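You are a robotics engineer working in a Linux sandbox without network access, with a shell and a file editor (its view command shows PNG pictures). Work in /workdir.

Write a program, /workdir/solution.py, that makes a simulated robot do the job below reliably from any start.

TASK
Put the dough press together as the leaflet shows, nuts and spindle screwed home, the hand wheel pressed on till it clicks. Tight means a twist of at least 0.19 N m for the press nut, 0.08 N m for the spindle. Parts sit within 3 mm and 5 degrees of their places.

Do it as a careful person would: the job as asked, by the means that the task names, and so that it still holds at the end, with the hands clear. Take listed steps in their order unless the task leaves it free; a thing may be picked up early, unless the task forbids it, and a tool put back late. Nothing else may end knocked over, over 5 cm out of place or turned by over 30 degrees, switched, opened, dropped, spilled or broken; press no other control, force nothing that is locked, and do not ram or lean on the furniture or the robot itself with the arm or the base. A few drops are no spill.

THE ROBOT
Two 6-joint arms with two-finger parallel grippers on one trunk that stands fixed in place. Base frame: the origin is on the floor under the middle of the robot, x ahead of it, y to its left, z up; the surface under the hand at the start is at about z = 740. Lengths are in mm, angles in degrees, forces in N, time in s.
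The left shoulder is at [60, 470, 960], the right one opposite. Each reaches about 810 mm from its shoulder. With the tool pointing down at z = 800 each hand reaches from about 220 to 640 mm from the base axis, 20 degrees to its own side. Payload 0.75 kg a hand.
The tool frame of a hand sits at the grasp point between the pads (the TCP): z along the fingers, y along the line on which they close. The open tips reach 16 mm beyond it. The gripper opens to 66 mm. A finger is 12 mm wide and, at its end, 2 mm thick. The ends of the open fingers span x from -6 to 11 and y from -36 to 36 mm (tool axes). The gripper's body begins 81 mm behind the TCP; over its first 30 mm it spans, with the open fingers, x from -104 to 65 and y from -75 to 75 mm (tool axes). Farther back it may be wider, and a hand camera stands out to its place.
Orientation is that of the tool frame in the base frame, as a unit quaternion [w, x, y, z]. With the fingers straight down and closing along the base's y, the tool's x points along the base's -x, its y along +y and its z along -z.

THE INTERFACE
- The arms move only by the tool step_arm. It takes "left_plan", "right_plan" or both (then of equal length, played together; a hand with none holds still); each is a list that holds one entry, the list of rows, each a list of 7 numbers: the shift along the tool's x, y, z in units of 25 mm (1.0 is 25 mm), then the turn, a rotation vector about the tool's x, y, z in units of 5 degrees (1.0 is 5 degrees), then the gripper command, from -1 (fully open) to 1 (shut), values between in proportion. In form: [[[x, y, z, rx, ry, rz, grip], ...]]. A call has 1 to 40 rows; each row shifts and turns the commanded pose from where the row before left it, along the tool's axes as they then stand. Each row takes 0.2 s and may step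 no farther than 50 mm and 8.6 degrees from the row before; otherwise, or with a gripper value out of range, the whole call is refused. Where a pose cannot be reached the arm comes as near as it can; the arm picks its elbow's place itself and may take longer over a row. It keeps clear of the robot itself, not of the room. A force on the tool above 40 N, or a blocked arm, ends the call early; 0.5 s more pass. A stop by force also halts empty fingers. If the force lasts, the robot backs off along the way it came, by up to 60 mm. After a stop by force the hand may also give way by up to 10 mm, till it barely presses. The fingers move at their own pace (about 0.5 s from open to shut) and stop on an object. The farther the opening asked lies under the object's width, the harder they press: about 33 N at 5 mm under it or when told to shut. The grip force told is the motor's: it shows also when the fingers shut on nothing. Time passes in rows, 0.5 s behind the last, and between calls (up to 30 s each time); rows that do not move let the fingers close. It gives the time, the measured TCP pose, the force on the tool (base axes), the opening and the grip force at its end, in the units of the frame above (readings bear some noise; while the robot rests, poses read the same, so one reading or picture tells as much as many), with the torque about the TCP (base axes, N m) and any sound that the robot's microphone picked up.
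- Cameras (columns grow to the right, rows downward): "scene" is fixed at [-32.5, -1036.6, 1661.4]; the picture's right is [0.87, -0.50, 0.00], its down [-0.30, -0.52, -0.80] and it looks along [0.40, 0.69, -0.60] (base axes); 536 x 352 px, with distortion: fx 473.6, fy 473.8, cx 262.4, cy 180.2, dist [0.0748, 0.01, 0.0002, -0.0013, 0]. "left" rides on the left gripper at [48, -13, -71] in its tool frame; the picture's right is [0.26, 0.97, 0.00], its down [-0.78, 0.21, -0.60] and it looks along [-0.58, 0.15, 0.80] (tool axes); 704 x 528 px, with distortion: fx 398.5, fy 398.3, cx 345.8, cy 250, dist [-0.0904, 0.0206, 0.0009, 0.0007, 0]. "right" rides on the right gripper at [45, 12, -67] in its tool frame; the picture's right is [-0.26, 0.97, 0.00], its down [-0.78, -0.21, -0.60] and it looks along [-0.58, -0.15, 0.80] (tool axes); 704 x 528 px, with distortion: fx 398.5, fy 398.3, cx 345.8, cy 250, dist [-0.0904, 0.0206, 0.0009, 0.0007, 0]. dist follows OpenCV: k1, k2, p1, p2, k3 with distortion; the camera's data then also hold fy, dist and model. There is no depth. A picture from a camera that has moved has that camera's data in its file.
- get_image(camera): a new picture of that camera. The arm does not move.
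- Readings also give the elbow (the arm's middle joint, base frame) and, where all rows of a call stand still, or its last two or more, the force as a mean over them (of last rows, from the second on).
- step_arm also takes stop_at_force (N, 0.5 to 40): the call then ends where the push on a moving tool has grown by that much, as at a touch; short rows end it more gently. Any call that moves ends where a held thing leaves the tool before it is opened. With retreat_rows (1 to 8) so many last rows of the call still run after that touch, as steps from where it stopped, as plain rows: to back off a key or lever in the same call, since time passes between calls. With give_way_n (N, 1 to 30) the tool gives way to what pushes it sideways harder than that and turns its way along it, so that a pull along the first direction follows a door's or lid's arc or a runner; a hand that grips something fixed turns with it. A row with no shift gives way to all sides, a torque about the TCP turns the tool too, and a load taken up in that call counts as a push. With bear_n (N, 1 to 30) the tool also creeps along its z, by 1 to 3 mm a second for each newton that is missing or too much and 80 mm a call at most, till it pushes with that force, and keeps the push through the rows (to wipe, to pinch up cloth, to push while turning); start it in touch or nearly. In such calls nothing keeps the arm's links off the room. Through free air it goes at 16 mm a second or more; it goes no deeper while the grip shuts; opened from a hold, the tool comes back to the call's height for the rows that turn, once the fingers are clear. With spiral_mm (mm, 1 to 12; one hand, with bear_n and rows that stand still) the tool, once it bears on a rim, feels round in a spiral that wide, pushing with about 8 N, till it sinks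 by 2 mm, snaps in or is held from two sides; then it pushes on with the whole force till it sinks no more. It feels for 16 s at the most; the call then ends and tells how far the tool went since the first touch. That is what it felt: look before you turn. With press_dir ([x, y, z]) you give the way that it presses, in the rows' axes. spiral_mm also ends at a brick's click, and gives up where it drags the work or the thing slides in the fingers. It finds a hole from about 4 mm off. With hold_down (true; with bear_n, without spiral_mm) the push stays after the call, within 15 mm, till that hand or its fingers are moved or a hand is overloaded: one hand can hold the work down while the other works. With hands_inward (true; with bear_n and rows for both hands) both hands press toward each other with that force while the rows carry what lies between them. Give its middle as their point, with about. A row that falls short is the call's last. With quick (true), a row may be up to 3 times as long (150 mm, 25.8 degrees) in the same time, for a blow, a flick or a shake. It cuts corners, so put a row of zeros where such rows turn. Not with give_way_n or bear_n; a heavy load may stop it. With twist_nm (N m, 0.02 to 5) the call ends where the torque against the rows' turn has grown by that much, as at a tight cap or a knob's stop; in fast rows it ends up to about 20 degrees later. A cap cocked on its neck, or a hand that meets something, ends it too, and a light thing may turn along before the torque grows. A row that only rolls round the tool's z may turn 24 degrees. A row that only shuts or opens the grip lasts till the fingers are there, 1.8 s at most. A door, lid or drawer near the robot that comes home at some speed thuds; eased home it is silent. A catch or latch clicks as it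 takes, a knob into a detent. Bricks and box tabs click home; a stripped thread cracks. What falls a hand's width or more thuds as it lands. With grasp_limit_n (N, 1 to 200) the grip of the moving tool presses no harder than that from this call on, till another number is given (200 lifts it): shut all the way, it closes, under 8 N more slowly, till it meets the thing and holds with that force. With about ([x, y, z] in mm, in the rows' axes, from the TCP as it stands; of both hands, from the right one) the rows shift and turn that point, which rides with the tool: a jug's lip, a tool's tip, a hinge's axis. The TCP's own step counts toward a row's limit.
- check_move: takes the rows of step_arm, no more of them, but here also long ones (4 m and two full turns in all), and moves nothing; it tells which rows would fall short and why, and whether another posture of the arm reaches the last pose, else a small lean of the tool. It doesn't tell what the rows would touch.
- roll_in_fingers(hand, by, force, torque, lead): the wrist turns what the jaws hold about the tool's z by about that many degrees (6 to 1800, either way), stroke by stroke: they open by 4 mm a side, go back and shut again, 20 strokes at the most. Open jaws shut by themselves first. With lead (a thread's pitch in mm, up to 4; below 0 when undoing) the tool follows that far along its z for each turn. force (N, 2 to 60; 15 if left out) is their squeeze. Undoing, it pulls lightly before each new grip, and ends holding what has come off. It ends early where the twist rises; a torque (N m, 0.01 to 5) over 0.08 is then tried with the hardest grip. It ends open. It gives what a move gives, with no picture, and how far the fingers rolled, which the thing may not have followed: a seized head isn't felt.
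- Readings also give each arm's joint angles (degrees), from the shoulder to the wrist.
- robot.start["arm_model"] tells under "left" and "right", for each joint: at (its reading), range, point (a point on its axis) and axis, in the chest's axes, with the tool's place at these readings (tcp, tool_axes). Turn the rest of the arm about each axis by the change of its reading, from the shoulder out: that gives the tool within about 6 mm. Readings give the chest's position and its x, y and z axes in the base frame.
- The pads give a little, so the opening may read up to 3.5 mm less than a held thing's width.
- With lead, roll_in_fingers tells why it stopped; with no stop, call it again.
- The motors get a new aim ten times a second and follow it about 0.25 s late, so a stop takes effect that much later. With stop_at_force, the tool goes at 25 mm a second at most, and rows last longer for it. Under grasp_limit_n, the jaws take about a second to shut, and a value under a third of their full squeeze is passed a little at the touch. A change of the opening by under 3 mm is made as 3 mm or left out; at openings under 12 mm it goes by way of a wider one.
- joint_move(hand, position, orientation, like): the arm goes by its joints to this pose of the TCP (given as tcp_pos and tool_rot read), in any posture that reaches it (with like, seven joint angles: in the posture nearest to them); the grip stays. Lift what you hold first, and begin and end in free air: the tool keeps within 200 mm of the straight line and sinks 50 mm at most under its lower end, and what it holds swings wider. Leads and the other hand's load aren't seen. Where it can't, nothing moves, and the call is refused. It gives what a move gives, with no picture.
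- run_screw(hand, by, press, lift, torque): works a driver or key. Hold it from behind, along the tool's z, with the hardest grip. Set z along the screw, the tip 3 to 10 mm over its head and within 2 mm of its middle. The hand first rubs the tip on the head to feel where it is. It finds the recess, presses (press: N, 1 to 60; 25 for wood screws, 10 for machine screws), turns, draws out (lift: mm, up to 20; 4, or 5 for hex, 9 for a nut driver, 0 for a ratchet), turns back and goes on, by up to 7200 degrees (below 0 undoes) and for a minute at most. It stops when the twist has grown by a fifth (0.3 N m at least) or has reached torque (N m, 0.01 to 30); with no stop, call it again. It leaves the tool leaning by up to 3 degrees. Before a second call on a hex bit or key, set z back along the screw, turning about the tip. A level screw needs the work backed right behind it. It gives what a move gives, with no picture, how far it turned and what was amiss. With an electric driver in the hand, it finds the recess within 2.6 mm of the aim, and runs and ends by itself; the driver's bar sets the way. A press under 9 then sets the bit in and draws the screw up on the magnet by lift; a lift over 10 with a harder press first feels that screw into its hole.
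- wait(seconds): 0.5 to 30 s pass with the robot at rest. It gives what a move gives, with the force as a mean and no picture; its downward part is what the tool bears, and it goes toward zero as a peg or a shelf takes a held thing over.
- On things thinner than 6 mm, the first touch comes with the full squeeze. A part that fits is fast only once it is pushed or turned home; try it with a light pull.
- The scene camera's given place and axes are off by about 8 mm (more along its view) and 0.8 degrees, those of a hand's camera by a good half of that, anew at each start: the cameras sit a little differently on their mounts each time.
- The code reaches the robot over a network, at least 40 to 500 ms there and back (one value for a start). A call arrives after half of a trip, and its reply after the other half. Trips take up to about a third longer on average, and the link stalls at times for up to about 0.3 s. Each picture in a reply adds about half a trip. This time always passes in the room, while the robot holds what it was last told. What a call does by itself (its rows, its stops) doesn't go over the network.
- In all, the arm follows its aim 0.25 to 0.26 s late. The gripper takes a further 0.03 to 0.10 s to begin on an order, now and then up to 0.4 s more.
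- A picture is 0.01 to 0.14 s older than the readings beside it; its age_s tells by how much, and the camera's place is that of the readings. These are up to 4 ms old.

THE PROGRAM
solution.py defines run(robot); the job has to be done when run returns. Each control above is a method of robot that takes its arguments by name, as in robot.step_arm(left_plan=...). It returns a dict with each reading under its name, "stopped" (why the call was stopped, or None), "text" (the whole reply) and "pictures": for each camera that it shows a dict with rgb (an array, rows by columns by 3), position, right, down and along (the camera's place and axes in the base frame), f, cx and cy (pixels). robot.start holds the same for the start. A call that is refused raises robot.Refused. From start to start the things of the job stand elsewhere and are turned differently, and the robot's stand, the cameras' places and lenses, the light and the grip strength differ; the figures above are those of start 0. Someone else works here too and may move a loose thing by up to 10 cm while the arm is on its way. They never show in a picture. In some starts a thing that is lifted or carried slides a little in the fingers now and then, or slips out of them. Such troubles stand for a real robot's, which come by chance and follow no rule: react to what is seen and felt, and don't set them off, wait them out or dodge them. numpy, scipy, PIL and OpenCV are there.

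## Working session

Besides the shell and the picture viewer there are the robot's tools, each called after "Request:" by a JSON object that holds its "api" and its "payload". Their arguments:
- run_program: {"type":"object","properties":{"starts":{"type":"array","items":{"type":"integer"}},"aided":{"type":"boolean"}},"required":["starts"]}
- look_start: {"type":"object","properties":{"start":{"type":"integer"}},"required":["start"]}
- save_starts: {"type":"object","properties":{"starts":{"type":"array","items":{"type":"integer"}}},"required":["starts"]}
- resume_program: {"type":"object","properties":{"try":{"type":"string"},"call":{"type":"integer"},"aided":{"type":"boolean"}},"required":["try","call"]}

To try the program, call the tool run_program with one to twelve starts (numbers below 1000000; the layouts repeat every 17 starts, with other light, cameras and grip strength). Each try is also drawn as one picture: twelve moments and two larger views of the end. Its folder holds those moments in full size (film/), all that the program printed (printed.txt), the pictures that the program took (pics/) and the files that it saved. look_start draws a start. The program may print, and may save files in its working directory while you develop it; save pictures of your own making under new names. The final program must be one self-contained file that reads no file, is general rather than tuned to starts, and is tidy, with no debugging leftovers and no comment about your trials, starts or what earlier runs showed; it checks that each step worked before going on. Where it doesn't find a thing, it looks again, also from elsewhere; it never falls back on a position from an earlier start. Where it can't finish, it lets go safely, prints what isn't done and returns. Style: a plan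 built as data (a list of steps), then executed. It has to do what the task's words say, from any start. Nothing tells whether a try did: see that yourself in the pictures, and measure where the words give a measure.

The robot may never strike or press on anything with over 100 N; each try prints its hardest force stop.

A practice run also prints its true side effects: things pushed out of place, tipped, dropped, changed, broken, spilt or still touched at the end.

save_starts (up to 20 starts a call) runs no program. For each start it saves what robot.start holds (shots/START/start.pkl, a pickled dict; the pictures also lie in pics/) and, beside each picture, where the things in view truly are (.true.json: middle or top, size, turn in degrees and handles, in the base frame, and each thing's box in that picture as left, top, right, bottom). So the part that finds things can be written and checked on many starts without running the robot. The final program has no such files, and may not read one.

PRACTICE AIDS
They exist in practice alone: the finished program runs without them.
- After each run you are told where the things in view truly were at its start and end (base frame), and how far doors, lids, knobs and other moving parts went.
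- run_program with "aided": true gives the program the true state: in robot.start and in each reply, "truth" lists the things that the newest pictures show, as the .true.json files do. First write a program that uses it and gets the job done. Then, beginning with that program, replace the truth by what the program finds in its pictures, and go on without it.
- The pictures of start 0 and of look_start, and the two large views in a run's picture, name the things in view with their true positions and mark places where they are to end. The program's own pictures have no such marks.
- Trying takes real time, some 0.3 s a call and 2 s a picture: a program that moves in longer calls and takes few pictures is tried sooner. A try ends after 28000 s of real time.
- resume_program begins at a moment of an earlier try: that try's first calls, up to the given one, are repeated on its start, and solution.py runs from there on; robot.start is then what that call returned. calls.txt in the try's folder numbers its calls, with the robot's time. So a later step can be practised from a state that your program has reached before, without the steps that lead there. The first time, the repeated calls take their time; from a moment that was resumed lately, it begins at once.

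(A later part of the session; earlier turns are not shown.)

```bash
cd /workdir; ls -R runs/003_start7 | head -80; cut -c1-600 runs/003_start7/printed.txt; cat runs/003_start7/calls.txt | cut -c1-200
```

```text
runs/003_start7:
calls.txt
film
film.png
pics
printed.txt
solution.py

runs/003_start7/film:
00_0s.png
01_0s.png
02_5s.png
03_5s.png
04_5s.png
05_11s.png
06_11s.png
07_16s.png
08_16s.png
09_16s.png
10_19s.png
11_19s.png

runs/003_start7/pics:
000_left.json
000_left.png
000_right.json
000_right.png
000_scene.json
000_scene.png
003_right.json
003_right.png
006_right.json
006_right.png
008_right.json
008_right.png
010_right.json
010_right.png
012_right.json
012_right.png
015_right.json
015_right.png
/workdir/runs/003_start7 True ['Refused', 'start']
left aim [330, 350, 1030] got [ 332.5  347.1 1025.4] err [ 2.5 -2.9 -4.6] rot [0.1 0.5 0. ] None 1.7 []
t: 1.7
left_tcp_pos: [332.5, 347.1, 1025.4]
left_tool_rot: [-0.004, 0.0, 1.0, 0.001]
left_contact_force: [9.0, -4.0, 3.7]
left_wrist_torque: [0.18, 0.19, -0.01]
left_finger_gap: 65.9
left_gripper_force: 0.1
left_joint angles: [24.2, -10.6, 0.0, 108.4, 0.1, 82.7, 24.1]
left_elbow: [63.0, 468.9, 1266.3]
right_tcp_pos: [389.0, -148.3, 963.9]
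right_tool_rot: [-0.006, -0.002, 1.0, -0.007]
right_contact_force: [-6.3, -5.5, -3.3]
right_wrist_torque: [0.3, -0.17, 0.0]
right_finger_gap: 65.9
right_gripper_force: 0.1
right_joint angles: [44.4, 22.2, 0.0, 77.7, -0.1, 81.2, 44.2]
right_elbow: [180.2, -352.0, 1215.0]
left joints allow a turn about the tool's z of: [190.0, -150.0]
chest position: [0.1, 0.1, 960.0]
chest axes: [[1.0, 0.0, 0.0], [0.0, 1.0, 0.0], [0.0, 0.0, 1.0]]
{'stopped': None, 't': 1.7, 'left_tcp_pos': [332.5, 347.1, 1025.4], 'left_tool_rot': [-0.004, 0.0, 1.0, 0.001], 'left_contact_force': [9.0, -4.0, 3.7], 'left_wrist_torque': [0.18, 0.19, -0.01], 'left_finger_gap': 65.9, 'left_gripper_force': 0.1, 'left_joint angles': [24.2, -10.6, 0.0, 108.4, 0.1, 82.7, 24.1], 'left_elbow': [63.0, 468.9, 1266.3], 'right_tcp_pos': [389.0, -148.3, 963.9], 'right_tool_rot': [-0.006, -0.002, 1.0, -0.007], 'right_contact_force': [-6.3, -5.5, -3.3], 'right_wrist_torque': [0.3, -0.17, 0.0], 'right_finger_gap': 65.9, 'right_gripper_force': 0.1, 'right_joint angles': [4
right aim [600, -120, 970] got [ 582.4 -122.   970.3] err [-17.6  -2.    0.3] rot [ 0.2  2.2 -0.2] None 3.8 []
right aim [600, -20, 970] got [ 582.6 -121.9  970.4] err [ -17.4 -101.9    0.4] rot [ 0.3  2.2 -0.2] None 5.2 []
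right aim [600, 80, 970] got [ 583.  -121.7  969.9] err [-1.700e+01 -2.017e+02 -1.000e-01] rot [ 0.3  2.1 -0.2] None 6.6 []
right aim [600, 80, 1050] got [ 582.1 -121.4  970.4] err [ -17.9 -201.4  -79.6] rot [ 0.3  2.2 -0.2] None 8.1 []
right aim [600, -20, 1050] got [ 582.  -120.3  970.3] err [ -18.  -100.3  -79.7] rot [ 0.2  2.1 -0.1] None 9.5 []
right aim [600, -120, 1050] got [ 581.2 -120.9  970.2] err [-18.8  -0.9 -79.8] rot [ 0.1  2.3 -0.1] None 10.9 []
taken
['stopped', 'text', 'taken', 'truth', 'pictures']
[ 581.2 -120.8  970.4] 12.3
[ 581.2 -120.7  970.6] 13.3
[ 581.2 -120.7  970.7] 14.3
[ 581.2 -120.6  970.7] 15.3
[ 581.1 -120.5  971.3] 16.2
[ 581.1 -120.5  971.3] 17.2
[ 581.  -120.3  971.3] 18.2
{'stopped': None, 'text': 'every row is in reach', 'every row is in reach': '', 'truth': [{'name': 'press stand', 'centre': [406.0, 27.0, 823.0], 'size': [150.0, 160.0, 166.0], 'yaw': -73.0, 'tilt': 0, 'foot_top_z': [740.0, 906.0]}, {'name': 'ribbon die', 'centre': [461.0, 357.0, 752.0], 'size': [52.0, 52.0, 16.0], 'yaw': 140.0, 'tilt': 0, 'foot_top_z': [744.0, 760.0]}, {'name': 'noodle die', 'centre': [402.0, 201.0, 752.0], 'size': [52.0, 52.0, 16.0], 'yaw': 95.0, 'tilt': 0, 'foot_top_z': [744.0, 760.0]}, {'name': 'press barrel', 'centre': [582.0, 354.0, 773.0], 'size': [51.0, 51.0, 58.0], 'y
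1 1.7 s step_arm
2 3.8 s step_arm
3 4.1 s get_image
4 5.2 s step_arm
5 5.5 s get_image
6 6.6 s step_arm
7 6.9 s get_image
8 8.1 s step_arm
9 8.3 s get_image
10 9.5 s step_arm
11 9.8 s get_image
12 10.9 s step_arm
13 11.2 s get_image
14 12.3 s step_arm
15 13.3 s step_arm
16 14.3 s step_arm
17 15.3 s step_arm
18 16.2 s step_arm
19 17.2 s step_arm
20 18.2 s step_arm
21 18.5 s check_move
```

```bash
cd /workdir; python3 - <<'E'
import pickle,json,numpy as np
for s in range(17):
    st=pickle.load(open(f'shots/{s}/start.pkl','rb'))
    m=st['arm_model']
    L=np.array(m['left']['point'][1]);R=np.array(m['right']['point'][1])
    d={}
    for c in ['scene','left','right']:
        for t in json.load(open(f'shots/{s}/pics/000_{c}.true.json'))['things']:
            d[(t['name'],tuple(t['centre']))]=t
    print(s,L,R,' | '.join(f"{t['name'][-6:]} {np.hypot(*(np.array(t['centre'][:2])-L[:2])):.0f}/{np.hypot(*(np.array(t['centre'][:2])-R[:2])):.0f}" for t in d.values() if 'tray' not in t['name'] and 'shirt' not in t['name'] and 'leaf' not in t['name']))
E
```

```text
0 [ 60. 470.   0.] [  60. -470.    0.]  stand 739/568 | on die 650/770 | le die 556/728 | barrel 590/841 | piston 503/887 | yoke 1078/569 | ss nut 921/392 | ss nut 815/450 | pindle 913/508 |  wheel 1063/482
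1 [ 60. 470.   0.] [  60. -470.    0.]  stand 774/606 | on die 516/773 | le die 556/676 | barrel 584/843 | piston 478/827 | yoke 1083/569 | ss nut 944/439 | ss nut 829/479 | pindle 998/519 |  wheel 1026/429
2 [ 60. 470.   0.] [  60. -470.    0.]  stand 669/607 | on die 442/810 | le die 495/740 | barrel 502/919 | piston 416/880 | yoke 955/612 | ss nut 832/419 | ss nut 906/399 | pindle 970/424 |  wheel 970/491
3 [ 60. 470.   0.] [  60. -470.    0.]  stand 714/704 | on die 445/852 | le die 493/787 | barrel 566/804 | piston 665/910 | yoke 932/604 | ss nut 863/445 | ss nut 711/365 | pindle 857/520 |  wheel 948/455
4 [ 60. 470.   0.] [  60. -470.    0.]  stand 657/646 | on die 448/958 | le die 509/824 | barrel 532/983 | piston 640/917 | yoke 953/642 | ss nut 757/398 | ss nut 798/494 | pindle 908/570 |  wheel 933/448
5 [ 60. 470.   0.] [  60. -470.    0.]  stand 712/608 | on die 388/818 | le die 514/731 | barrel 503/910 | piston 587/857 | yoke 990/553 | ss nut 724/362 | ss nut 909/372 | pindle 811/461 |  wheel 946/466
6 [ 60. 470.   0.] [  60. -470.    0.]  stand 678/649 | on die 389/853 | le die 469/798 | barrel 504/968 | piston 586/836 | yoke 921/550 | ss nut 660/426 | ss nut 759/474 | pindle 834/463 |  wheel 925/448
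7 [ 60. 470.   0.] [  60. -470.    0.]  stand 562/606 | on die 417/919 | le die 435/753 | barrel 535/975 | piston 534/836 | yoke 962/527 | ss nut 651/434 | ss nut 712/394 | pindle 918/345 |  wheel 786/503
8 [ 60. 470.   0.] [  60. -470.    0.]  stand 630/811 | on die 421/969 | le die 498/913 | barrel 515/1058 | piston 614/1016 | yoke 893/694 | ss nut 633/574 | ss nut 639/467 | pindle 765/598 |  wheel 900/564
9 [ 60. 470.   0.] [  60. -470.    0.]  stand 664/670 | on die 428/946 | le die 439/816 | barrel 535/920 | piston 499/971 | yoke 996/588 | ss nut 761/478 | ss nut 833/427 | pindle 919/623 |  wheel 959/441
10 [ 60. 470.   0.] [  60. -470.    0.]  stand 650/620 | on die 427/832 | le die 454/756 | barrel 573/855 | piston 593/756 | yoke 973/540 | ss nut 704/404 | ss nut 704/340 | pindle 1051/588 |  wheel 1008/417
11 [ 60. 470.   0.] [  60. -470.    0.]  stand 604/686 | on die 393/908 | le die 427/810 | barrel 482/986 | piston 543/953 | yoke 886/550 | ss nut 655/504 | ss nut 770/393 | pindle 855/483 |  wheel 868/409
12 [ 60. 470.   0.] [  60. -470.    0.]  stand 655/800 | on die 397/947 | le die 552/932 | barrel 494/1042 | piston 641/972 | yoke 923/611 | ss nut 637/574 | ss nut 574/506 | pindle 835/411 |  wheel 827/563
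13 [ 60. 470.   0.] [  60. -470.    0.]  stand 609/564 | on die 424/867 | le die 513/785 | barrel 572/915 | piston 429/752 | yoke 838/624 | ss nut 783/427 | ss nut 742/311 | pindle 968/473 |  wheel 892/475
14 [ 60. 470.   0.] [  60. -470.    0.]  stand 600/606 | on die 497/912 | le die 450/739 | barrel 526/777 | piston 380/818 | yoke 913/562 | ss nut 716/367 | ss nut 710/503 | pindle 913/370 |  wheel 948/450
15 [ 60. 470.   0.] [  60. -470.    0.]  stand 539/721 | on die 433/979 | le die 501/927 | barrel 525/1094 | piston 422/879 | yoke 889/629 | ss nut 694/523 | ss nut 640/594 | pindle 819/692 |  wheel 906/540
16 [ 60. 470.   0.] [  60. -470.    0.]  stand 708/674 | on die 449/901 | le die 492/803 | barrel 583/965 | piston 614/891 | yoke 1011/586 | ss nut 775/414 | ss nut 723/522 | pindle 857/589 |  wheel 949/406
```

View /workdir/runs/003_start7/pics/003_right.png

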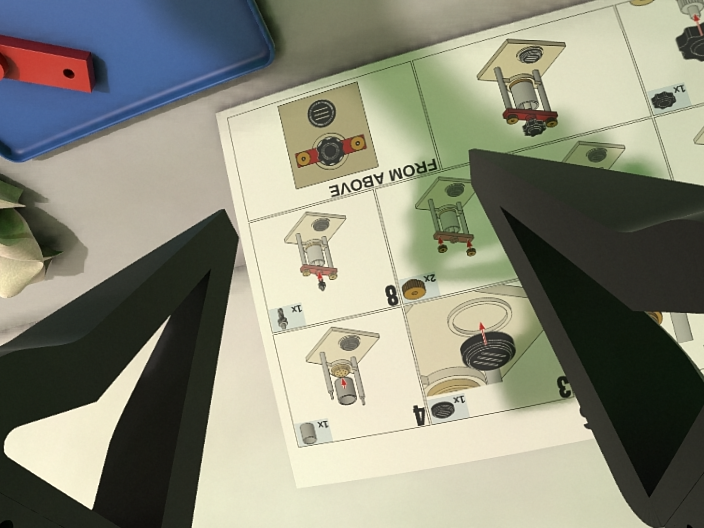

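View /workdir/runs/003_start7/film.png

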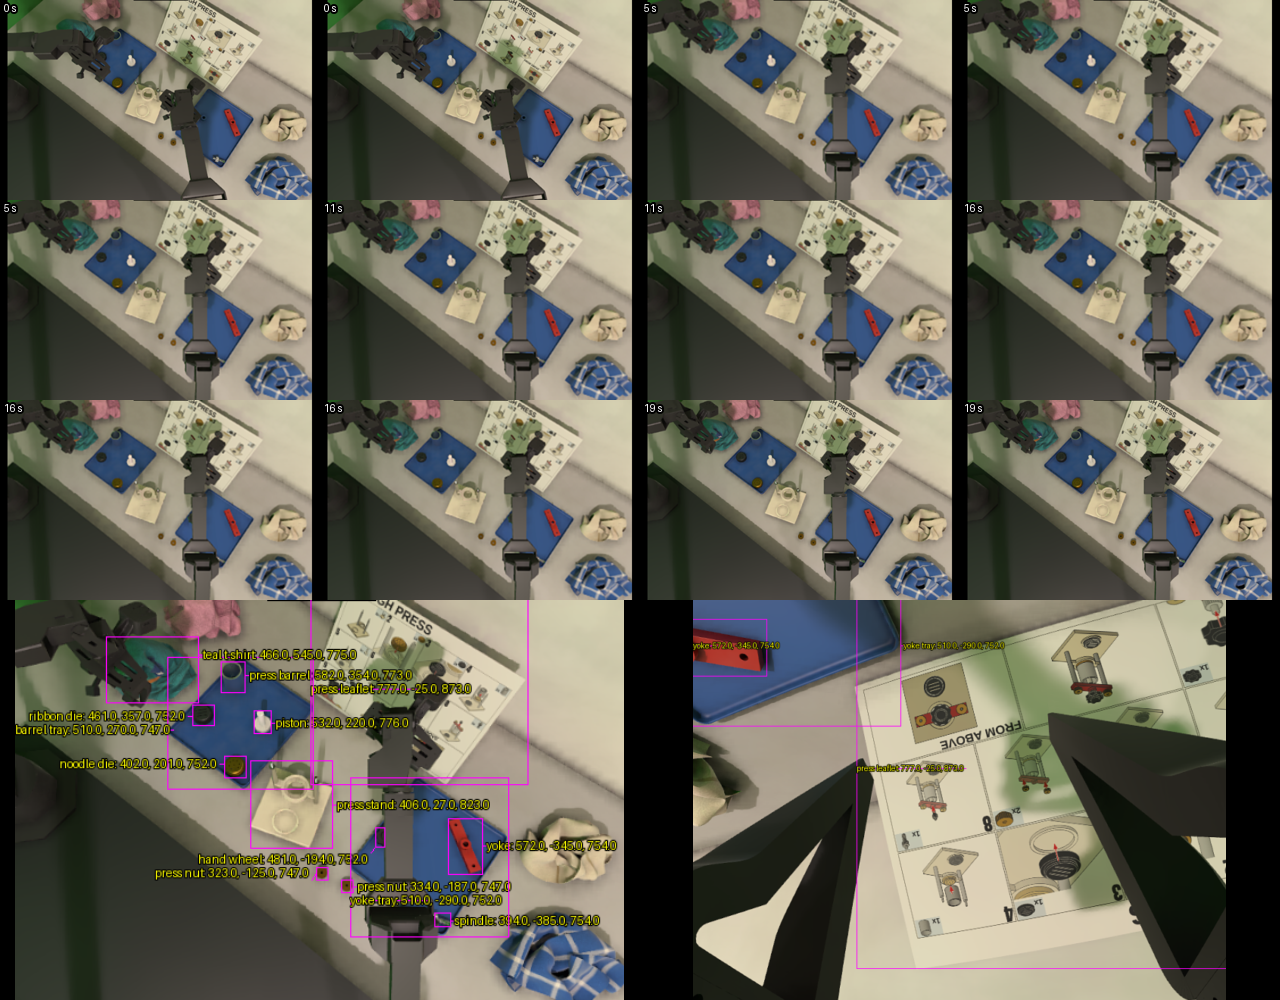

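```bash
cd /workdir; cat > dev/base.py <<'E'
import numpy as np, cv2, os, time, pickle
from scipy.spatial.transform import Rotation as Rot
np.set_printoptions(precision=1,suppress=True,linewidth=160)
def q2R(q): return Rot.from_quat([q[1],q[2],q[3],q[0]]).as_matrix()
def R2q(R):
    q=Rot.from_matrix(R).as_quat(); return [float(q[3]),float(q[0]),float(q[1]),float(q[2])]
DOWN=np.diag([-1.,1,-1])
def Rz(a): return Rot.from_euler('z',a,degrees=True).as_matrix()
def Ry(a): return Rot.from_euler('y',a,degrees=True).as_matrix()
def Rx(a): return Rot.from_euler('x',a,degrees=True).as_matrix()
def rv(R): return np.degrees(Rot.from_matrix(R).as_rotvec())
def rows_to(p0,R0,p1,R1,g,mm=40,deg=8):
    r=Rot.from_matrix(R0.T@R1).as_rotvec()
    n=max(1,int(np.ceil(max(np.linalg.norm(p1-p0)/mm,np.degrees(np.linalg.norm(r))/deg))))
    rows=[];R=R0
    for i in range(n):
        rows.append([*(R.T@(p1-p0)/n/25),*(np.degrees(r)/n/5),g]); R=R@Rot.from_rotvec(r/n).as_matrix()
    return [[float(x) for x in r] for r in rows]
SH={'left':np.array([60,470,960.]),'right':np.array([60,-470,960.])}
def radial(h,p,pitch=0,roll=0):
    az=np.degrees(np.arctan2(p[1]-SH[h][1],p[0]-SH[h][0]))
    return Rz(az)@Ry(-pitch)@DOWN@Rz(roll)
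class Bot:
    def __init__(s,robot): s.r=robot; s.last=robot.start; s.g={'left':-1,'right':-1}; s.log=[]; s.truth=robot.start.get('truth')
    def pose(s,h): return np.array(s.last[h+'_tcp_pos']),q2R(s.last[h+'_tool_rot'])
    def call(s,name,**k):
        r=getattr(s.r,name)(**k)
        if 'left_tcp_pos' in r: s.last=r
        if 'truth' in r: s.truth=r['truth']
        s.log.append((name,k,r))
        return r
    def thing(s,n): return [t for t in s.truth if t['name']==n]
    def go(s,h,p,R,g=None,mm=40,deg=8,say=True,**k):
        if g is not None: s.g[h]=g
        p0,R0=s.pose(h);p=np.array(p,float)
        r=s.call('step_arm',**{h+'_plan':[rows_to(p0,R0,p,R,s.g[h],mm,deg)]},**k)
        p1,R1=s.pose(h)
        if say: print(len(s.log),h,'aim',p,'err',p1-p,'rot',rv(R1@R.T),r['stopped'],r['t'],'F',r[h+'_contact_force'],'gap',r[h+'_finger_gap'],'q',r[h+'_joint angles'])
        return r
    def shot(s,h): return s.call('get_image',camera=h)['pictures'][h]
    def save(s): pickle.dump((s.r.start,s.log),open('log.pkl','wb'))
E
cat > dev/e2.py <<'E'
def run(robot):
    b=Bot(robot)
    b.go('right',[330,-350,1030],DOWN)
    for p,pit in [([640,170,960],35),([640,90,950],40),([640,130,880],40),([640,50,880],45),([680,130,1010],40),([670,30,990],50)]:
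        b.go('left',p,radial('left',p,pit));b.shot('left')
    b.go('left',[330,300,1030],DOWN)
    for p,pit in [([640,-170,960],35),([640,-90,950],40),([640,-130,880],40),([640,-50,880],45),([680,-130,1010],40),([670,-30,990],50)]:
        b.go('right',p,radial('right',p,pit));b.shot('right')
    b.go('right',[330,-300,1030],DOWN)
    # parts
    for n,h in [('press stand','left'),('ribbon die','left'),('noodle die','left'),('piston','left'),('press barrel','left'),('press stand','right'),('spindle','right'),('hand wheel','right'),('yoke','right'),('press nut','right')]:
        t=b.thing(n)[0]; c=np.array(t['centre']); top=t['foot_top_z'][1]
        if n=='press stand' and h=='right': b.go('left',[330,350,1030],DOWN)
        for pit,d in [(0,50),(25,55)]:
            R=radial(h,c,pit); p=np.array([c[0],c[1],top])-R[:,2]*d+R[:,0]*15
            if n=='press stand': p=np.array([c[0],c[1],935])+R[:,0]*[1,1,0]*(50+pit*2)
            p0,R0=b.pose(h)
            if p0[2]<930 and np.linalg.norm(p0[:2]-p[:2])>80: b.go(h,[p0[0],p0[1],900],R0,say=False)
            b.go(h,p,R);b.shot(h); print(n)
    b.save()
E
cat dev/base.py dev/e2.py > solution.py
```

```text
(no output)
```

Request:
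{"api": "run_program", "payload": {"starts": [7], "aided": true}}

```text
start 7: the program crashed; ended at 73 s after 61 calls; force stops 0; side effects: none; picture: runs/004_start7/film.png
truly, at the start (base frame, mm): press stand middle [406.0, 27.0, 823.0], turned -73.0 degrees; ribbon die middle [461.0, 357.0, 752.0], turned 140.0 degrees; noodle die middle [402.0, 201.0, 752.0], turned 95.0 degrees; press barrel middle [582.0, 354.0, 773.0], turned -121.0 degrees; piston middle [532.0, 220.0, 776.0], turned 108.0 degrees; yoke middle [572.0, -345.0, 754.0], turned -125.0 degrees; press nut middle [323.0, -125.0, 747.0], turned -73.0 degrees; press nut middle [334.0, -187.0, 747.0], turned 32.0 degrees; spindle middle [394.0, -385.0, 754.0], turned 1.0 degrees; hand wheel middle [481.0, -194.0, 752.0], turned -171.0 degrees; yoke tray middle [510.0, -290.0, 752.0], turned -90.0 degrees; barrel tray middle [510.0, 270.0, 747.0], turned -90.0 degrees; press leaflet middle [777.0, -25.0, 873.0], turned -91.0 degrees
truly, at the end (base frame, mm): press stand middle [406.0, 27.0, 823.0], turned -73.0 degrees; ribbon die middle [461.0, 357.0, 752.0], turned 140.0 degrees; noodle die middle [402.0, 201.0, 752.0], turned 95.0 degrees; press barrel middle [582.0, 354.0, 773.0], turned -121.0 degrees; piston middle [532.0, 220.0, 776.0], turned 108.0 degrees; yoke middle [572.0, -345.0, 754.0], turned -125.0 degrees; press nut middle [323.0, -125.0, 747.0], turned -73.0 degrees; press nut middle [334.0, -187.0, 747.0], turned 32.0 degrees; spindle middle [394.0, -385.0, 754.0], turned 1.0 degrees; hand wheel middle [481.0, -194.0, 752.0], turned -171.0 degrees; yoke tray middle [510.0, -290.0, 752.0], turned -90.0 degrees; blue tea towel middle [490.0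, -626.0, 761.0], its own corners [[480.0, -572.0, 741.0], [561.0, -721.0, 741.0], [509.0, -716.0, 757.0], [394.0, -517.0, 741.0]], 23% lying open; teal t-shirt middle [466.0, 545.0, 775.0], its own corners (two of the hem, then the upper outer ends) [[532.0, 541.0, 741.0], [474.0, 540.0, 741.0], [431.0, 640.0, 741.0], [521.0, 467.0, 746.0]], the middle of its top edge [379.0, 546.0, 748.0], 19% lying open; barrel tray middle [510.0, 270.0, 747.0], turned -90.0 degrees; cream dough cloth middle [708.0, -534.0, 763.0], its own corners [[767.0, -481.0, 749.0], [756.0, -605.0, 757.0], [739.0, -576.0, 792.0], [682.0, -448.0, 741.0]], 24% lying open
 F [-7.7, 3.2, 1.8] gap 65.9 q [15.9, 24.1, 0.0, 107.9, 0.8, 48.0, -0.4]
ribbon die
35 left aim [425.5 367.  803.5] err [ 0.6 -0.3 -7.5] rot [ 0.5  1.2 -0.2] None 43.1 F [7.9, -2.5, -6.9] gap 65.9 q [15.8, 15.9, 0.0, 131.7, -0.8, 8.7, 0.5]
ribbon die
38 left aim [390.2 210.3 810. ] err [ 2.1 -0.2 10.3] rot [-0.2 -1.2  0.1] None 46.8 F [-6.2, 4.8, 1.5] gap 65.9 q [38.3, 25.4, 0.0, 102.7, -0.7, 51.0, 0.6]
noodle die
40 left aim [373.  223.8 803.5] err [ 0.7 -2.2 -7.5] rot [ 0.6  1.1 -0.3] None 48.6 F [6.1, -5.8, -8.4] gap 65.9 q [38.2, 18.2, 0.0, 127.4, 1.6, 10.8, -1.7]
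noodle die
43 left aim [518.7 227.  858. ] err [ 1.6 -2.   9.2] rot [-0.9 -0.7 -0.1] None 52.0 F [-11.0, 5.2, -0.2] gap 65.9 q [27.8, 38.2, 0.0, 69.7, 0.5, 71.1, -0.3]
piston
45 left aim [499.4 237.2 851.5] err [ 0.8  1.8 -7.9] rot [0.9 1.4 0.4] None 53.8 F [9.6, -4.1, -4.6] gap 65.9 q [27.8, 24.5, 0.0, 102.7, -0.4, 29.4, 0.4]
piston
48 left aim [567.4 357.3 852. ] err [ 1.4  1.3 11.4] rot [-1.3 -0.9 -0.1] None 57.1 F [-13.5, 3.3, 0.5] gap 65.9 q [12.0, 38.2, 0.0, 70.4, 1.1, 70.2, -1.1]
press barrel
50 left aim [546.  362.  845.5] err [-0.1 -1.3 -9.3] rot [0.4 1.2 0.2] None 58.9 F [12.4, -1.6, -6.1] gap 65.9 q [12.8, 25.4, 0.0, 102.9, -0.8, 27.9, 1.1]
press barrel
52 left aim [ 330.  350. 1030.] err [-1.4  1.6 -3.7] rot [ 0.3 -1.1 -0.3] None 61.8 F [1.0, -0.9, -4.3] gap 65.9 q [24.2, -12.5, 0.0, 110.2, -0.7, 81.5, 23.9]
53 right aim [377.4 -14.  935. ] err [ 1.1 -1.5  4.2] rot [-0.5 -0.3  0. ] None 64.1 F [-13.1, -17.9, -4.5] gap 65.9 q [55.1, 45.7, 0.0, 42.0, -0.5, 92.6, -0.1]
press stand
55 right aim [354.2 -47.4 935. ] err [ 1.4  0.7 -8.8] rot [-0.9  0.4  0.1] None 66.2 F [9.5, 14.7, -1.3] gap 65.9 q [55.1, 19.7, 0.0, 92.5, -0.1, 43.8, -0.2]
press stand
58 right aim [ 379.5 -388.7  823. ] err [ 1.   1.8 -5.1] rot [ 0.7 -0.  -0.1] None 70.2 F [-2.3, -0.4, 2.0] gap 65.9 q [14.1, 13.4, 0.0, 124.0, 1.1, 42.5, -0.8]
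spindle
60 right aim [ 358.3 -394.1  816.5] err [-1.7 -0.6 -3.3] rot [-0.5  1.2 -0.6] None 72.3 F [9.6, 1.1, -5.3] gap 65.9 q [14.6, 3.2, 0.0, 146.8, -4.3, 6.4, 4.9]
spindle
Traceback (most recent call last):
  File "solution.py", line 53, in run
    t=b.thing(n)[0]; c=np.array(t['centre']); top=t['foot_top_z'][1]
      ~~~~~~~~~~^^^
IndexError: list index out of range
```

```bash
cd /workdir; cat > dev/sheet.py <<'E'
import sys,cv2,numpy as np,glob,os
# usage: sheet.py out cols scale rot files...
out,cols,sc,rot=sys.argv[1],int(sys.argv[2]),float(sys.argv[3]),int(sys.argv[4])
ims=[]
for f in sys.argv[5:]:
    im=cv2.imread(f)
    if rot: im=im[::-1,::-1]
    im=cv2.resize(im,(int(704*sc),int(528*sc)),interpolation=cv2.INTER_AREA if sc<1 else cv2.INTER_CUBIC).copy()
    cv2.putText(im,os.path.basename(f)[:-4],(5,20),0,0.6,(0,255,255),2); ims.append(im)
while len(ims)%cols: ims.append(np.zeros_like(ims[0]))
cv2.imwrite(out,np.vstack([np.hstack(ims[i:i+cols]) for i in range(0,len(ims),cols)]),[cv2.IMWRITE_JPEG_QUALITY,92])
E
ls runs/004_start7/pics/*.png; head -14 runs/004_start7/printed.txt; F=$(ls runs/004_start7/pics/*.png | tail -n +4 | head -12); python3 dev/sheet.py dev/v.jpg 3 0.9 1 $F
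```

```text
runs/004_start7/pics/000_left.png
runs/004_start7/pics/000_right.png
runs/004_start7/pics/000_scene.png
runs/004_start7/pics/003_left.png
runs/004_start7/pics/006_left.png
runs/004_start7/pics/008_left.png
runs/004_start7/pics/010_left.png
runs/004_start7/pics/013_left.png
runs/004_start7/pics/015_left.png
runs/004_start7/pics/019_right.png
runs/004_start7/pics/021_right.png
runs/004_start7/pics/024_right.png
runs/004_start7/pics/026_right.png
runs/004_start7/pics/028_right.png
runs/004_start7/pics/031_right.png
runs/004_start7/pics/035_left.png
runs/004_start7/pics/037_left.png
runs/004_start7/pics/041_left.png
runs/004_start7/pics/043_left.png
runs/004_start7/pics/047_left.png
runs/004_start7/pics/049_left.png
runs/004_start7/pics/053_left.png
runs/004_start7/pics/055_left.png
runs/004_start7/pics/059_left.png
runs/004_start7/pics/061_left.png
runs/004_start7/pics/065_right.png
runs/004_start7/pics/067_right.png
runs/004_start7/pics/071_right.png
runs/004_start7/pics/073_right.png
1 right aim [ 330. -350. 1030.] err [ 1.9  0.3 -3.5] rot [ 0.3 -0.2 -0.2] None 1.9 F [9.0, 3.5, 3.5] gap 65.9 q [23.7, -11.5, 0.0, 109.0, 0.2, 82.1, 23.8]
2 left aim [640. 170. 960.] err [-0.5  1.9 -1.7] rot [0.2 1.  0.2] None 4.5 F [-14.7, 6.5, -0.4] gap 65.9 q [27.2, 40.8, 0.0, 53.8, 0.2, 51.4, 0.0]
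4 left aim [640.  90. 950.] err [-0.6 -0.4  0.8] rot [-0.1 -0.1 -0. ] None 6.3 F [-13.8, 9.9, -0.3] gap 65.9 q [33.3, 48.6, 0.0, 43.4, 0.0, 47.8, 0.0]
6 left aim [640. 130. 880.] err [  1.2  -0.2 -17.5] rot [ 0.6  1.  -0.4] None 8.2 F [20.0, -11.2, -4.7] gap 65.9 q [30.3, 48.5, 0.0, 60.1, 0.5, 32.6, -0.9]
8 left aim [640.  50. 880.] err [-1.3 -3.  19.2] rot [-0.8 -1.6 -0. ] None 10.0 F [-16.1, 12.5, 0.6] gap 65.9 q [36.3, 53.5, 0.0, 47.0, -0.8, 32.9, 0.7]
10 left aim [ 680.  130. 1010.] err [ -4.4  -6.7 -13.3] rot [-0.7 -0.7 -0.4] None 12.0 F [-11.6, 7.5, -0.6] gap 65.9 q [29.4, 57.7, 0.0, 17.3, 0.0, 64.0, 0.3]
12 left aim [670.  30. 990.] err [-1.3 60.4  4.1] rot [3.4 5.2 4. ] None 13.7 F [-5.1, 3.0, 1.9] gap 65.9 q [31.9, 60.7, 0.0, 13.2, 0.1, 62.4, 0.1]
14 left aim [ 330.  300. 1030.] err [ 1.3 -5.9 -4.4] rot [-0.3 -0.8 -0.3] None 17.0 F [7.7, -5.1, 1.5] gap 65.9 q [33.1, -6.9, 0.0, 104.5, -0.1, 81.6, 32.8]
15 right aim [ 640. -170.  960.] err [-2.8 -1.5  4. ] rot [-0.5  0.8 -0.2] None 19.8 F [-17.1, -9.5, -1.9] gap 65.9 q [27.4, 40.0, 0.0, 54.2, -0.3, 51.7, 0.2]
17 right aim [640. -90. 950.] err [-0.6  1.7 -0.7] rot [-0.2 -0.1  0.2] None 21.6 F [-19.4, -12.0, -2.1] gap 65.9 q [33.4, 49.1, 0.0, 42.5, -0.1, 48.4, -0.1]
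19 right aim [ 640. -130.  880.] err [  2.7   2.2 -18.1] rot [-0.   0.8  0. ] None 23.9 F [14.5, 7.7, -6.1] gap 65.9 q [30.3, 48.8, 0.0, 59.8, 0.6, 32.1, -0.4]
21 right aim [640. -50. 880.] err [ 2.7  3.  16.8] rot [ 0.2 -1.   0.3] None 25.6 F [-21.4, -13.3, -1.4] gap 65.9 q [36.0, 55.1, 0.0, 43.8, -0.1, 35.2, -0.5]
23 right aim [ 680. -130. 1010.] err [-4.1  2.5 -9.1] rot [ 0.6 -0.7  0.3] None 27.8 F [-13.4, -7.8, -2.3] gap 65.9 q [29.0, 57.4, 0.0, 17.1, 0.2, 64.6, 0.0]
25 right aim [670. -30. 990.] err [ -1.1 -63.4   4.8] rot [-3.4  5.7 -4.2] None 29.5 F [-4.3, -3.0, 2.5] gap 65.9 q [31.7, 60.6, 0.0, 13.0, 0.2, 63.0, 0.2]
```

View /workdir/dev/v.jpg

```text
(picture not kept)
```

```bash
cd /workdir; F=$(ls runs/004_start7/pics/*.png | tail -n +16 ); python3 dev/sheet.py dev/v.jpg 3 0.9 1 $F; sed -n 15,22p runs/004_start7/printed.txt
```

```text
27 right aim [ 330. -300. 1030.] err [-1.5 -0.9 -7.2] rot [ 0.3 -1.1  0.2] None 33.1 F [8.8, 6.0, 2.4] gap 65.9 q [32.4, -8.1, 0.0, 106.4, -0.3, 80.6, 32.2]
28 left aim [375.2  66.4 935. ] err [0.6 4.6 1.1] rot [ 0.3 -0.3  0.5] None 35.3 F [-9.3, 11.4, -2.2] gap 65.9 q [51.8, 32.7, 0.0, 65.8, -0.4, 81.6, 0.3]
press stand
30 left aim [350.2  98.4 935. ] err [ 3.1 -0.1 -6.6] rot [0.9 0.5 0. ] None 37.3 F [8.0, -9.6, -1.7] gap 65.9 q [51.7, 12.3, 0.0, 103.2, 0.2, 40.6, -0.6]
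press stand
33 left aim [446.6 361.1 810. ] err [-2.6 -2.2 -0.7] rot [-0.6  0.1 -0. ] None 41.1 F [-7.7, 3.2, 1.8] gap 65.9 q [15.9, 24.1, 0.0, 107.9, 0.8, 48.0, -0.4]
ribbon die
35 left aim [425.5 367.  803.5] err [ 0.6 -0.3 -7.5] rot [ 0.5  1.2 -0.2] None 43.1 F [7.9, -2.5, -6.9] gap 65.9 q [15.8, 15.9, 0.0, 131.7, -0.8, 8.7, 0.5]
```

View /workdir/dev/v.jpg

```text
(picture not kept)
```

```bash
cd /workdir; cat > dev/kin.py <<'E'
UP=np.hypot(59.55,300.);UPA=np.degrees(np.arctan2(59.55,300.));FORE=300.;HAND=199.7
def fk(h,q):
    s=-1 if h=='left' else 1
    A=Rz(s*q[0]); e=SH[h]+A@Ry(q[1])@np.array([59.55,0,300.])
    B=A@Ry(q[1]+q[2]); w=e+B[:,2]*FORE
    R=B@Rz(s*q[3])@Ry(q[4])@Rz(s*q[5])
    return w+R[:,2]*HAND,R
def ik(h,p,R,near=None):
    s=-1 if h=='left' else 1
    w=p-R[:,2]*HAND-SH[h]; az=np.degrees(np.arctan2(w[1],w[0])); d=np.linalg.norm(w)
    if d>UP+FORE-0.01: return None
    pol=np.degrees(np.arctan2(np.hypot(w[0],w[1]),w[2]))
    a=np.degrees(np.arccos((UP**2+d*d-FORE**2)/(2*UP*d))); bb=np.degrees(np.arccos((d*d-UP**2-FORE**2)/(2*UP*FORE)))
    q1=pol-a-UPA; q2=bb+UPA
    M=(Rz(az)@Ry(q1+q2)).T@R
    e=Rot.from_matrix(M).as_euler('ZYZ',degrees=True)
    if abs(e[0])>90: e=np.array([e[0]-np.sign(e[0])*180,-e[1],e[2]-np.sign(e[2])*180])
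    return np.array([s*az,q1,q2,s*e[0],e[1],s*e[2]])
def q6(r,h): return np.delete(np.array(r[h+'_joint angles']),2)
E
cat dev/base.py dev/kin.py > dev/lib0.py; python3 - <<'E'
import sys; sys.path.insert(0,'/workdir/dev')
from lib0 import *
np.set_printoptions(precision=2)
for s in range(0,17,3):
    st=pickle.load(open(f'/workdir/shots/{s}/start.pkl','rb'))
    for h in ['left','right']:
        q=q6(st,h); p,R=fk(h,q); P=np.array(st[h+'_tcp_pos']); RR=q2R(st[h+'_tool_rot'])
        pic=st['pictures'][h]; C=np.c_[pic['right'],pic['down'],pic['along']]
        print(h,p-P,rv(R@RR.T),ik(h,P,RR)-q,RR.T@(pic['position']-P),rv(RR.T@C), pic['f'],pic['cx'],pic['dist'][:2])
E
cat > dev/e3.py <<'E'
def run(robot):
    b=Bot(robot)
    cmd={h:b.pose(h) for h in SH}
    def mv(h,p,R,g=-1,hold=0,mm=40,deg=8,**k):
        rows=rows_to(*cmd[h],np.array(p,float),R,g,mm,deg)+[[0,0,0,0,0,0,g]]*hold
        r=b.call('step_arm',**{h+'_plan':[rows]},**k); cmd[h]=(np.array(p,float),R); return r
    def mq(h,q,**k):
        r=mv(h,*fk(h,q),**k); qm=ik(h,*b.pose(h))
        np.set_printoptions(precision=2)
        print(h,'cmd',q,'q-cmd',qm-q,'F',r[h+'_contact_force'],r[h+'_wrist_torque'],r['stopped'])
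    # gripper photos: right hand shown to the left camera
    mv('left',[330,250,1000],Rz(-90)@Ry(-45)@DOWN)
    for roll in [0,45,90,135,-45,-90,-135]:
        mv('right',[330,-110,930],Rz(90)@DOWN@Rz(roll)); b.shot('left')
    mv('right',[330,-110,930],Rz(90)@DOWN)
    for pit,g in [(90,-1),(90,1)]:
        mv('right',[330,0,1010],Rz(90)@Ry(-pit)@DOWN,g,hold=3); b.shot('left')
    mv('right',[330,-300,1000],DOWN)
    h='left'
    q0=np.array([35,25,85,0,60,0.]); mq(h,q0)
    for j in range(6):
        for d in [3,2.5,2,1.5,1,0,-1,-3,0,0.3,0.6]:
            q=q0.copy(); q[j]+=d; print(j,d,end=' '); mq(h,q)
    b.save()
E
cat dev/lib0.py dev/e3.py > solution.py
```

```text
left [-0.15 -0.28  0.55] [-0.02  0.04 -0.06] [-0.02 -0.02  0.14 -0.04 -0.12  0.05] [ 47.46 -13.43 -71.09] [-31.08 -23.9   72.42] 398.5 345.8 [-0.09  0.02]
right [ 0.1  -0.1   0.06] [-0.01  0.11 -0.03] [ 0.05 -0.06  0.1  -0.06 -0.12  0.03] [ 46.03  11.61 -67.36] [-25.53 -33.38 100.82] 398.5 345.8 [-0.09  0.02]
left [-0.17 -0.27 -0.48] [ 0.01  0.07 -0.07] [-0.02 -0.06 -0.01 -0.05  0.02  0.05] [ 48.2  -13.5  -70.92] [-31.22 -24.01  72.35] 398.5 345.8 [-0.09  0.02]
right [-0.1   0.03  0.22] [-0.04  0.09 -0.03] [ 0.   -0.05  0.11 -0.03 -0.15 -0.02] [ 48.76  12.98 -70.85] [-25.72 -33.47 100.76] 398.5 345.8 [-0.09  0.02]
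left [0.01 0.17 0.22] [ 0.01  0.12 -0.08] [ 0.06 -0.03  0.08 -0.08 -0.13  0.14] [ 48.14 -13.14 -71.28] [-31.07 -23.98  72.47] 398.5 345.8 [-0.09  0.02]
right [ 0.08 -0.22  0.28] [-0.09 -0.02  0.07] [-0.   -0.01  0.07  0.07 -0.11  0.06] [ 48.81  13.03 -70.62] [-25.64 -33.51 100.74] 398.5 345.8 [-0.09  0.02]
left [0.16 0.32 0.01] [0.09 0.05 0.03] [ 0.04 -0.04  0.06  0.01 -0.12  0.01] [ 48.56 -12.44 -70.67] [-31.28 -23.93  72.36] 398.5 345.8 [-0.09  0.02]
right [-0.24  0.01  0.11] [-0.04  0.07 -0.03] [-0.01 -0.04  0.07 -0.04 -0.11 -0.04] [ 47.39  13.23 -70.99] [-25.67 -33.39 100.84] 398.5 345.8 [-0.09  0.02]
left [-0.05  0.01  0.07] [ 0.    0.12 -0.08] [ 0.03 -0.05  0.08 -0.07 -0.12  0.12] [ 43.44 -11.92 -66.09] [-31.09 -23.85  72.51] 398.5 345.8 [-0.09  0.02]
right [ 0.06 -0.13  0.17] [ 0.07  0.08 -0.02] [ 0.06  0.02  0.   -0.1  -0.02  0.05] [ 48.12  11.86 -70.61] [-25.63 -33.27 100.89] 398.5 345.8 [-0.09  0.02]
left [ 0.12 -0.23  0.04] [-0.06  0.06 -0.08] [ 0.02 -0.06  0.09 -0.08 -0.06  0.1 ] [ 48.43 -13.07 -70.8 ] [-31.13 -23.92  72.49] 398.5 345.8 [-0.09  0.02]
right [-0.34  0.25  0.43] [0.12 0.03 0.06] [-0.01  0.07 -0.04 -0.09  0.05  0.05] [ 48.83  12.9  -70.8 ] [-25.69 -33.31 100.91] 398.5 345.8 [-0.09  0.02]
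```

Request:
{"api": "run_program", "payload": {"starts": [3], "aided": true}}

```text
start 3: the program ran to its end; ended at 97 s after 88 calls; force stops 0; side effects: none; picture: runs/005_start3/film.png
truly, at the start (base frame, mm): press stand middle [591.0, -8.0, 823.0], turned -129.0 degrees; ribbon die middle [463.0, 281.0, 752.0], turned -132.0 degrees; noodle die middle [473.0, 200.0, 752.0], turned -178.0 degrees; press barrel middle [542.0, 173.0, 773.0], turned -1.0 degrees; piston middle [670.0, 205.0, 776.0], turned -177.0 degrees; yoke middle [629.0, -268.0, 754.0], turned -124.0 degrees; press nut middle [467.0, -291.0, 751.0], turned 180.0 degrees; press nut middle [303.0, -198.0, 747.0], turned -73.0 degrees; spindle middle [530.0, -247.0, 754.0], turned 126.0 degrees; hand wheel middle [503.0, -368.0, 752.0], turned -135.0 degrees; yoke tray middle [560.0, -290.0, 752.0], turned -90.0 degrees; barrel tray middle [560.0, 260.0, 747.0], turned -88.0 degrees
truly, at the end (base frame, mm): press stand middle [591.0, -8.0, 823.0], turned -129.0 degrees; ribbon die middle [463.0, 281.0, 752.0], turned -132.0 degrees; press barrel middle [542.0, 173.0, 773.0], turned -1.0 degrees; piston middle [670.0, 205.0, 776.0], turned -177.0 degrees; yoke middle [629.0, -268.0, 754.0], turned -124.0 degrees; press nut middle [467.0, -291.0, 751.0], turned 180.0 degrees; press nut middle [303.0, -198.0, 747.0], turned -73.0 degrees; spindle middle [530.0, -247.0, 754.0], turned 126.0 degrees; hand wheel middle [503.0, -368.0, 752.0], turned -135.0 degrees; barrel tray middle [560.0, 260.0, 747.0], turned -88.0 degrees; yoke tray middle [560.0, -290.0, 752.0], turned -90.0 degrees; teal t-shirt middle [516.0, 545.0, 775.0], its own corners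 (two of the hem, then the upper outer ends) [[582.0, 541.0, 741.0], [524.0, 540.0, 741.0], [482.0, 639.0, 741.0], [571.0, 467.0, 746.0]], the middle of its top edge [429.0, 546.0, 748.0], 19% lying open; press leaflet middle [829.0, 13.0, 873.0], turned -90.0 degrees
 0.39 -0.  ] F [-0.4, -0.5, -1.3] [0.13, 0.29, 0.02] None
4 1.5 left cmd [35.  25.  85.   0.  61.5  0. ] q-cmd [0.08 0.34 0.07 0.37 0.4  0.06] F [-0.1, 0.4, -1.2] [0.12, 0.27, 0.02] None
4 1 left cmd [35. 25. 85.  0. 61.  0.] q-cmd [ 0.02  0.36  0.02  0.51  0.54 -0.06] F [-2.3, 1.3, -0.1] [0.08, 0.22, 0.01] None
4 0 left cmd [35. 25. 85.  0. 60.  0.] q-cmd [0.04 0.32 0.06 0.44 0.22 0.05] F [3.8, -1.7, 1.0] [0.15, 0.23, -0.01] None
4 -1 left cmd [35. 25. 85.  0. 59.  0.] q-cmd [0.07 0.32 0.13 0.37 0.22 0.08] F [2.1, -0.7, -0.7] [0.08, 0.31, 0.02] None
4 -3 left cmd [35. 25. 85.  0. 57.  0.] q-cmd [ 0.05  0.28  0.19  0.43  0.01 -0.05] F [5.4, -4.2, 1.5] [0.21, 0.18, -0.03] None
4 0 left cmd [35. 25. 85.  0. 60.  0.] q-cmd [ 0.05  0.29  0.19  0.47 -0.59 -0.1 ] F [4.1, -2.2, -1.6] [-0.19, -0.22, 0.02] None
4 0.3 left cmd [35.  25.  85.   0.  60.3  0. ] q-cmd [ 0.04  0.38  0.02  0.41 -0.2  -0.04] F [0.7, -0.8, -2.3] [-0.2, -0.19, 0.05] None
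4 0.6 left cmd [35.  25.  85.   0.  60.6  0. ] q-cmd [ 0.08  0.32  0.12  0.44 -0.07 -0.02] F [-7.2, 4.2, -3.6] [-0.2, -0.18, 0.06] None
5 3 left cmd [35. 25. 85.  0. 60.  3.] q-cmd [ 0.07  0.34  0.02  0.42  0.43 -0.51] F [-4.4, 3.7, -1.2] [0.07, 0.26, -0.01] None
5 2.5 left cmd [35.  25.  85.   0.  60.   2.5] q-cmd [0.07 0.3  0.08 0.38 0.3  0.01] F [-4.2, 3.5, -1.1] [0.14, 0.26, 0.0] None
5 2 left cmd [35. 25. 85.  0. 60.  2.] q-cmd [0.03 0.35 0.03 0.39 0.3  0.36] F [2.9, -1.6, -0.5] [0.07, 0.34, 0.07] None
5 1.5 left cmd [35.  25.  85.   0.  60.   1.5] q-cmd [ 0.07  0.29  0.08  0.46  0.2  -0.33] F [-3.3, 1.9, -1.9] [-0.02, -0.22, -0.02] None
5 1 left cmd [35. 25. 85.  0. 60.  1.] q-cmd [ 0.07  0.33 -0.    0.43  0.13  0.04] F [6.9, -5.0, 0.5] [0.07, 0.29, 0.03] None
5 0 left cmd [35. 25. 85.  0. 60.  0.] q-cmd [ 0.05  0.36 -0.05  0.43 -0.06  0.18] F [8.0, -5.7, 1.0] [0.13, 0.29, 0.05] None
5 -1 left cmd [35. 25. 85.  0. 60. -1.] q-cmd [0.11 0.23 0.14 0.35 0.17 0.21] F [-6.2, 4.8, -2.4] [-0.09, -0.31, -0.03] None
5 -3 left cmd [35. 25. 85.  0. 60. -3.] q-cmd [0.09 0.29 0.04 0.39 0.15 0.11] F [-0.1, -0.8, 0.6] [0.2, 0.16, -0.05] None
5 0 left cmd [35. 25. 85.  0. 60.  0.] q-cmd [-0.05  0.32 -0.04  0.42  0.11 -0.5 ] F [-0.4, -1.3, -0.2] [0.04, 0.02, 0.01] None
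5 0.3 left cmd [35.  25.  85.   0.  60.   0.3] q-cmd [-0.09  0.3   0.01  0.54  0.05 -0.67] F [-1.7, 0.9, -0.6] [0.06, 0.13, -0.03] None
5 0.6 left cmd [35.  25.  85.   0.  60.   0.6] q-cmd [-0.05  0.24  0.1   0.47 -0.09 -0.65] F [-0.2, 0.4, -0.6] [0.14, 0.08, -0.04] None
```

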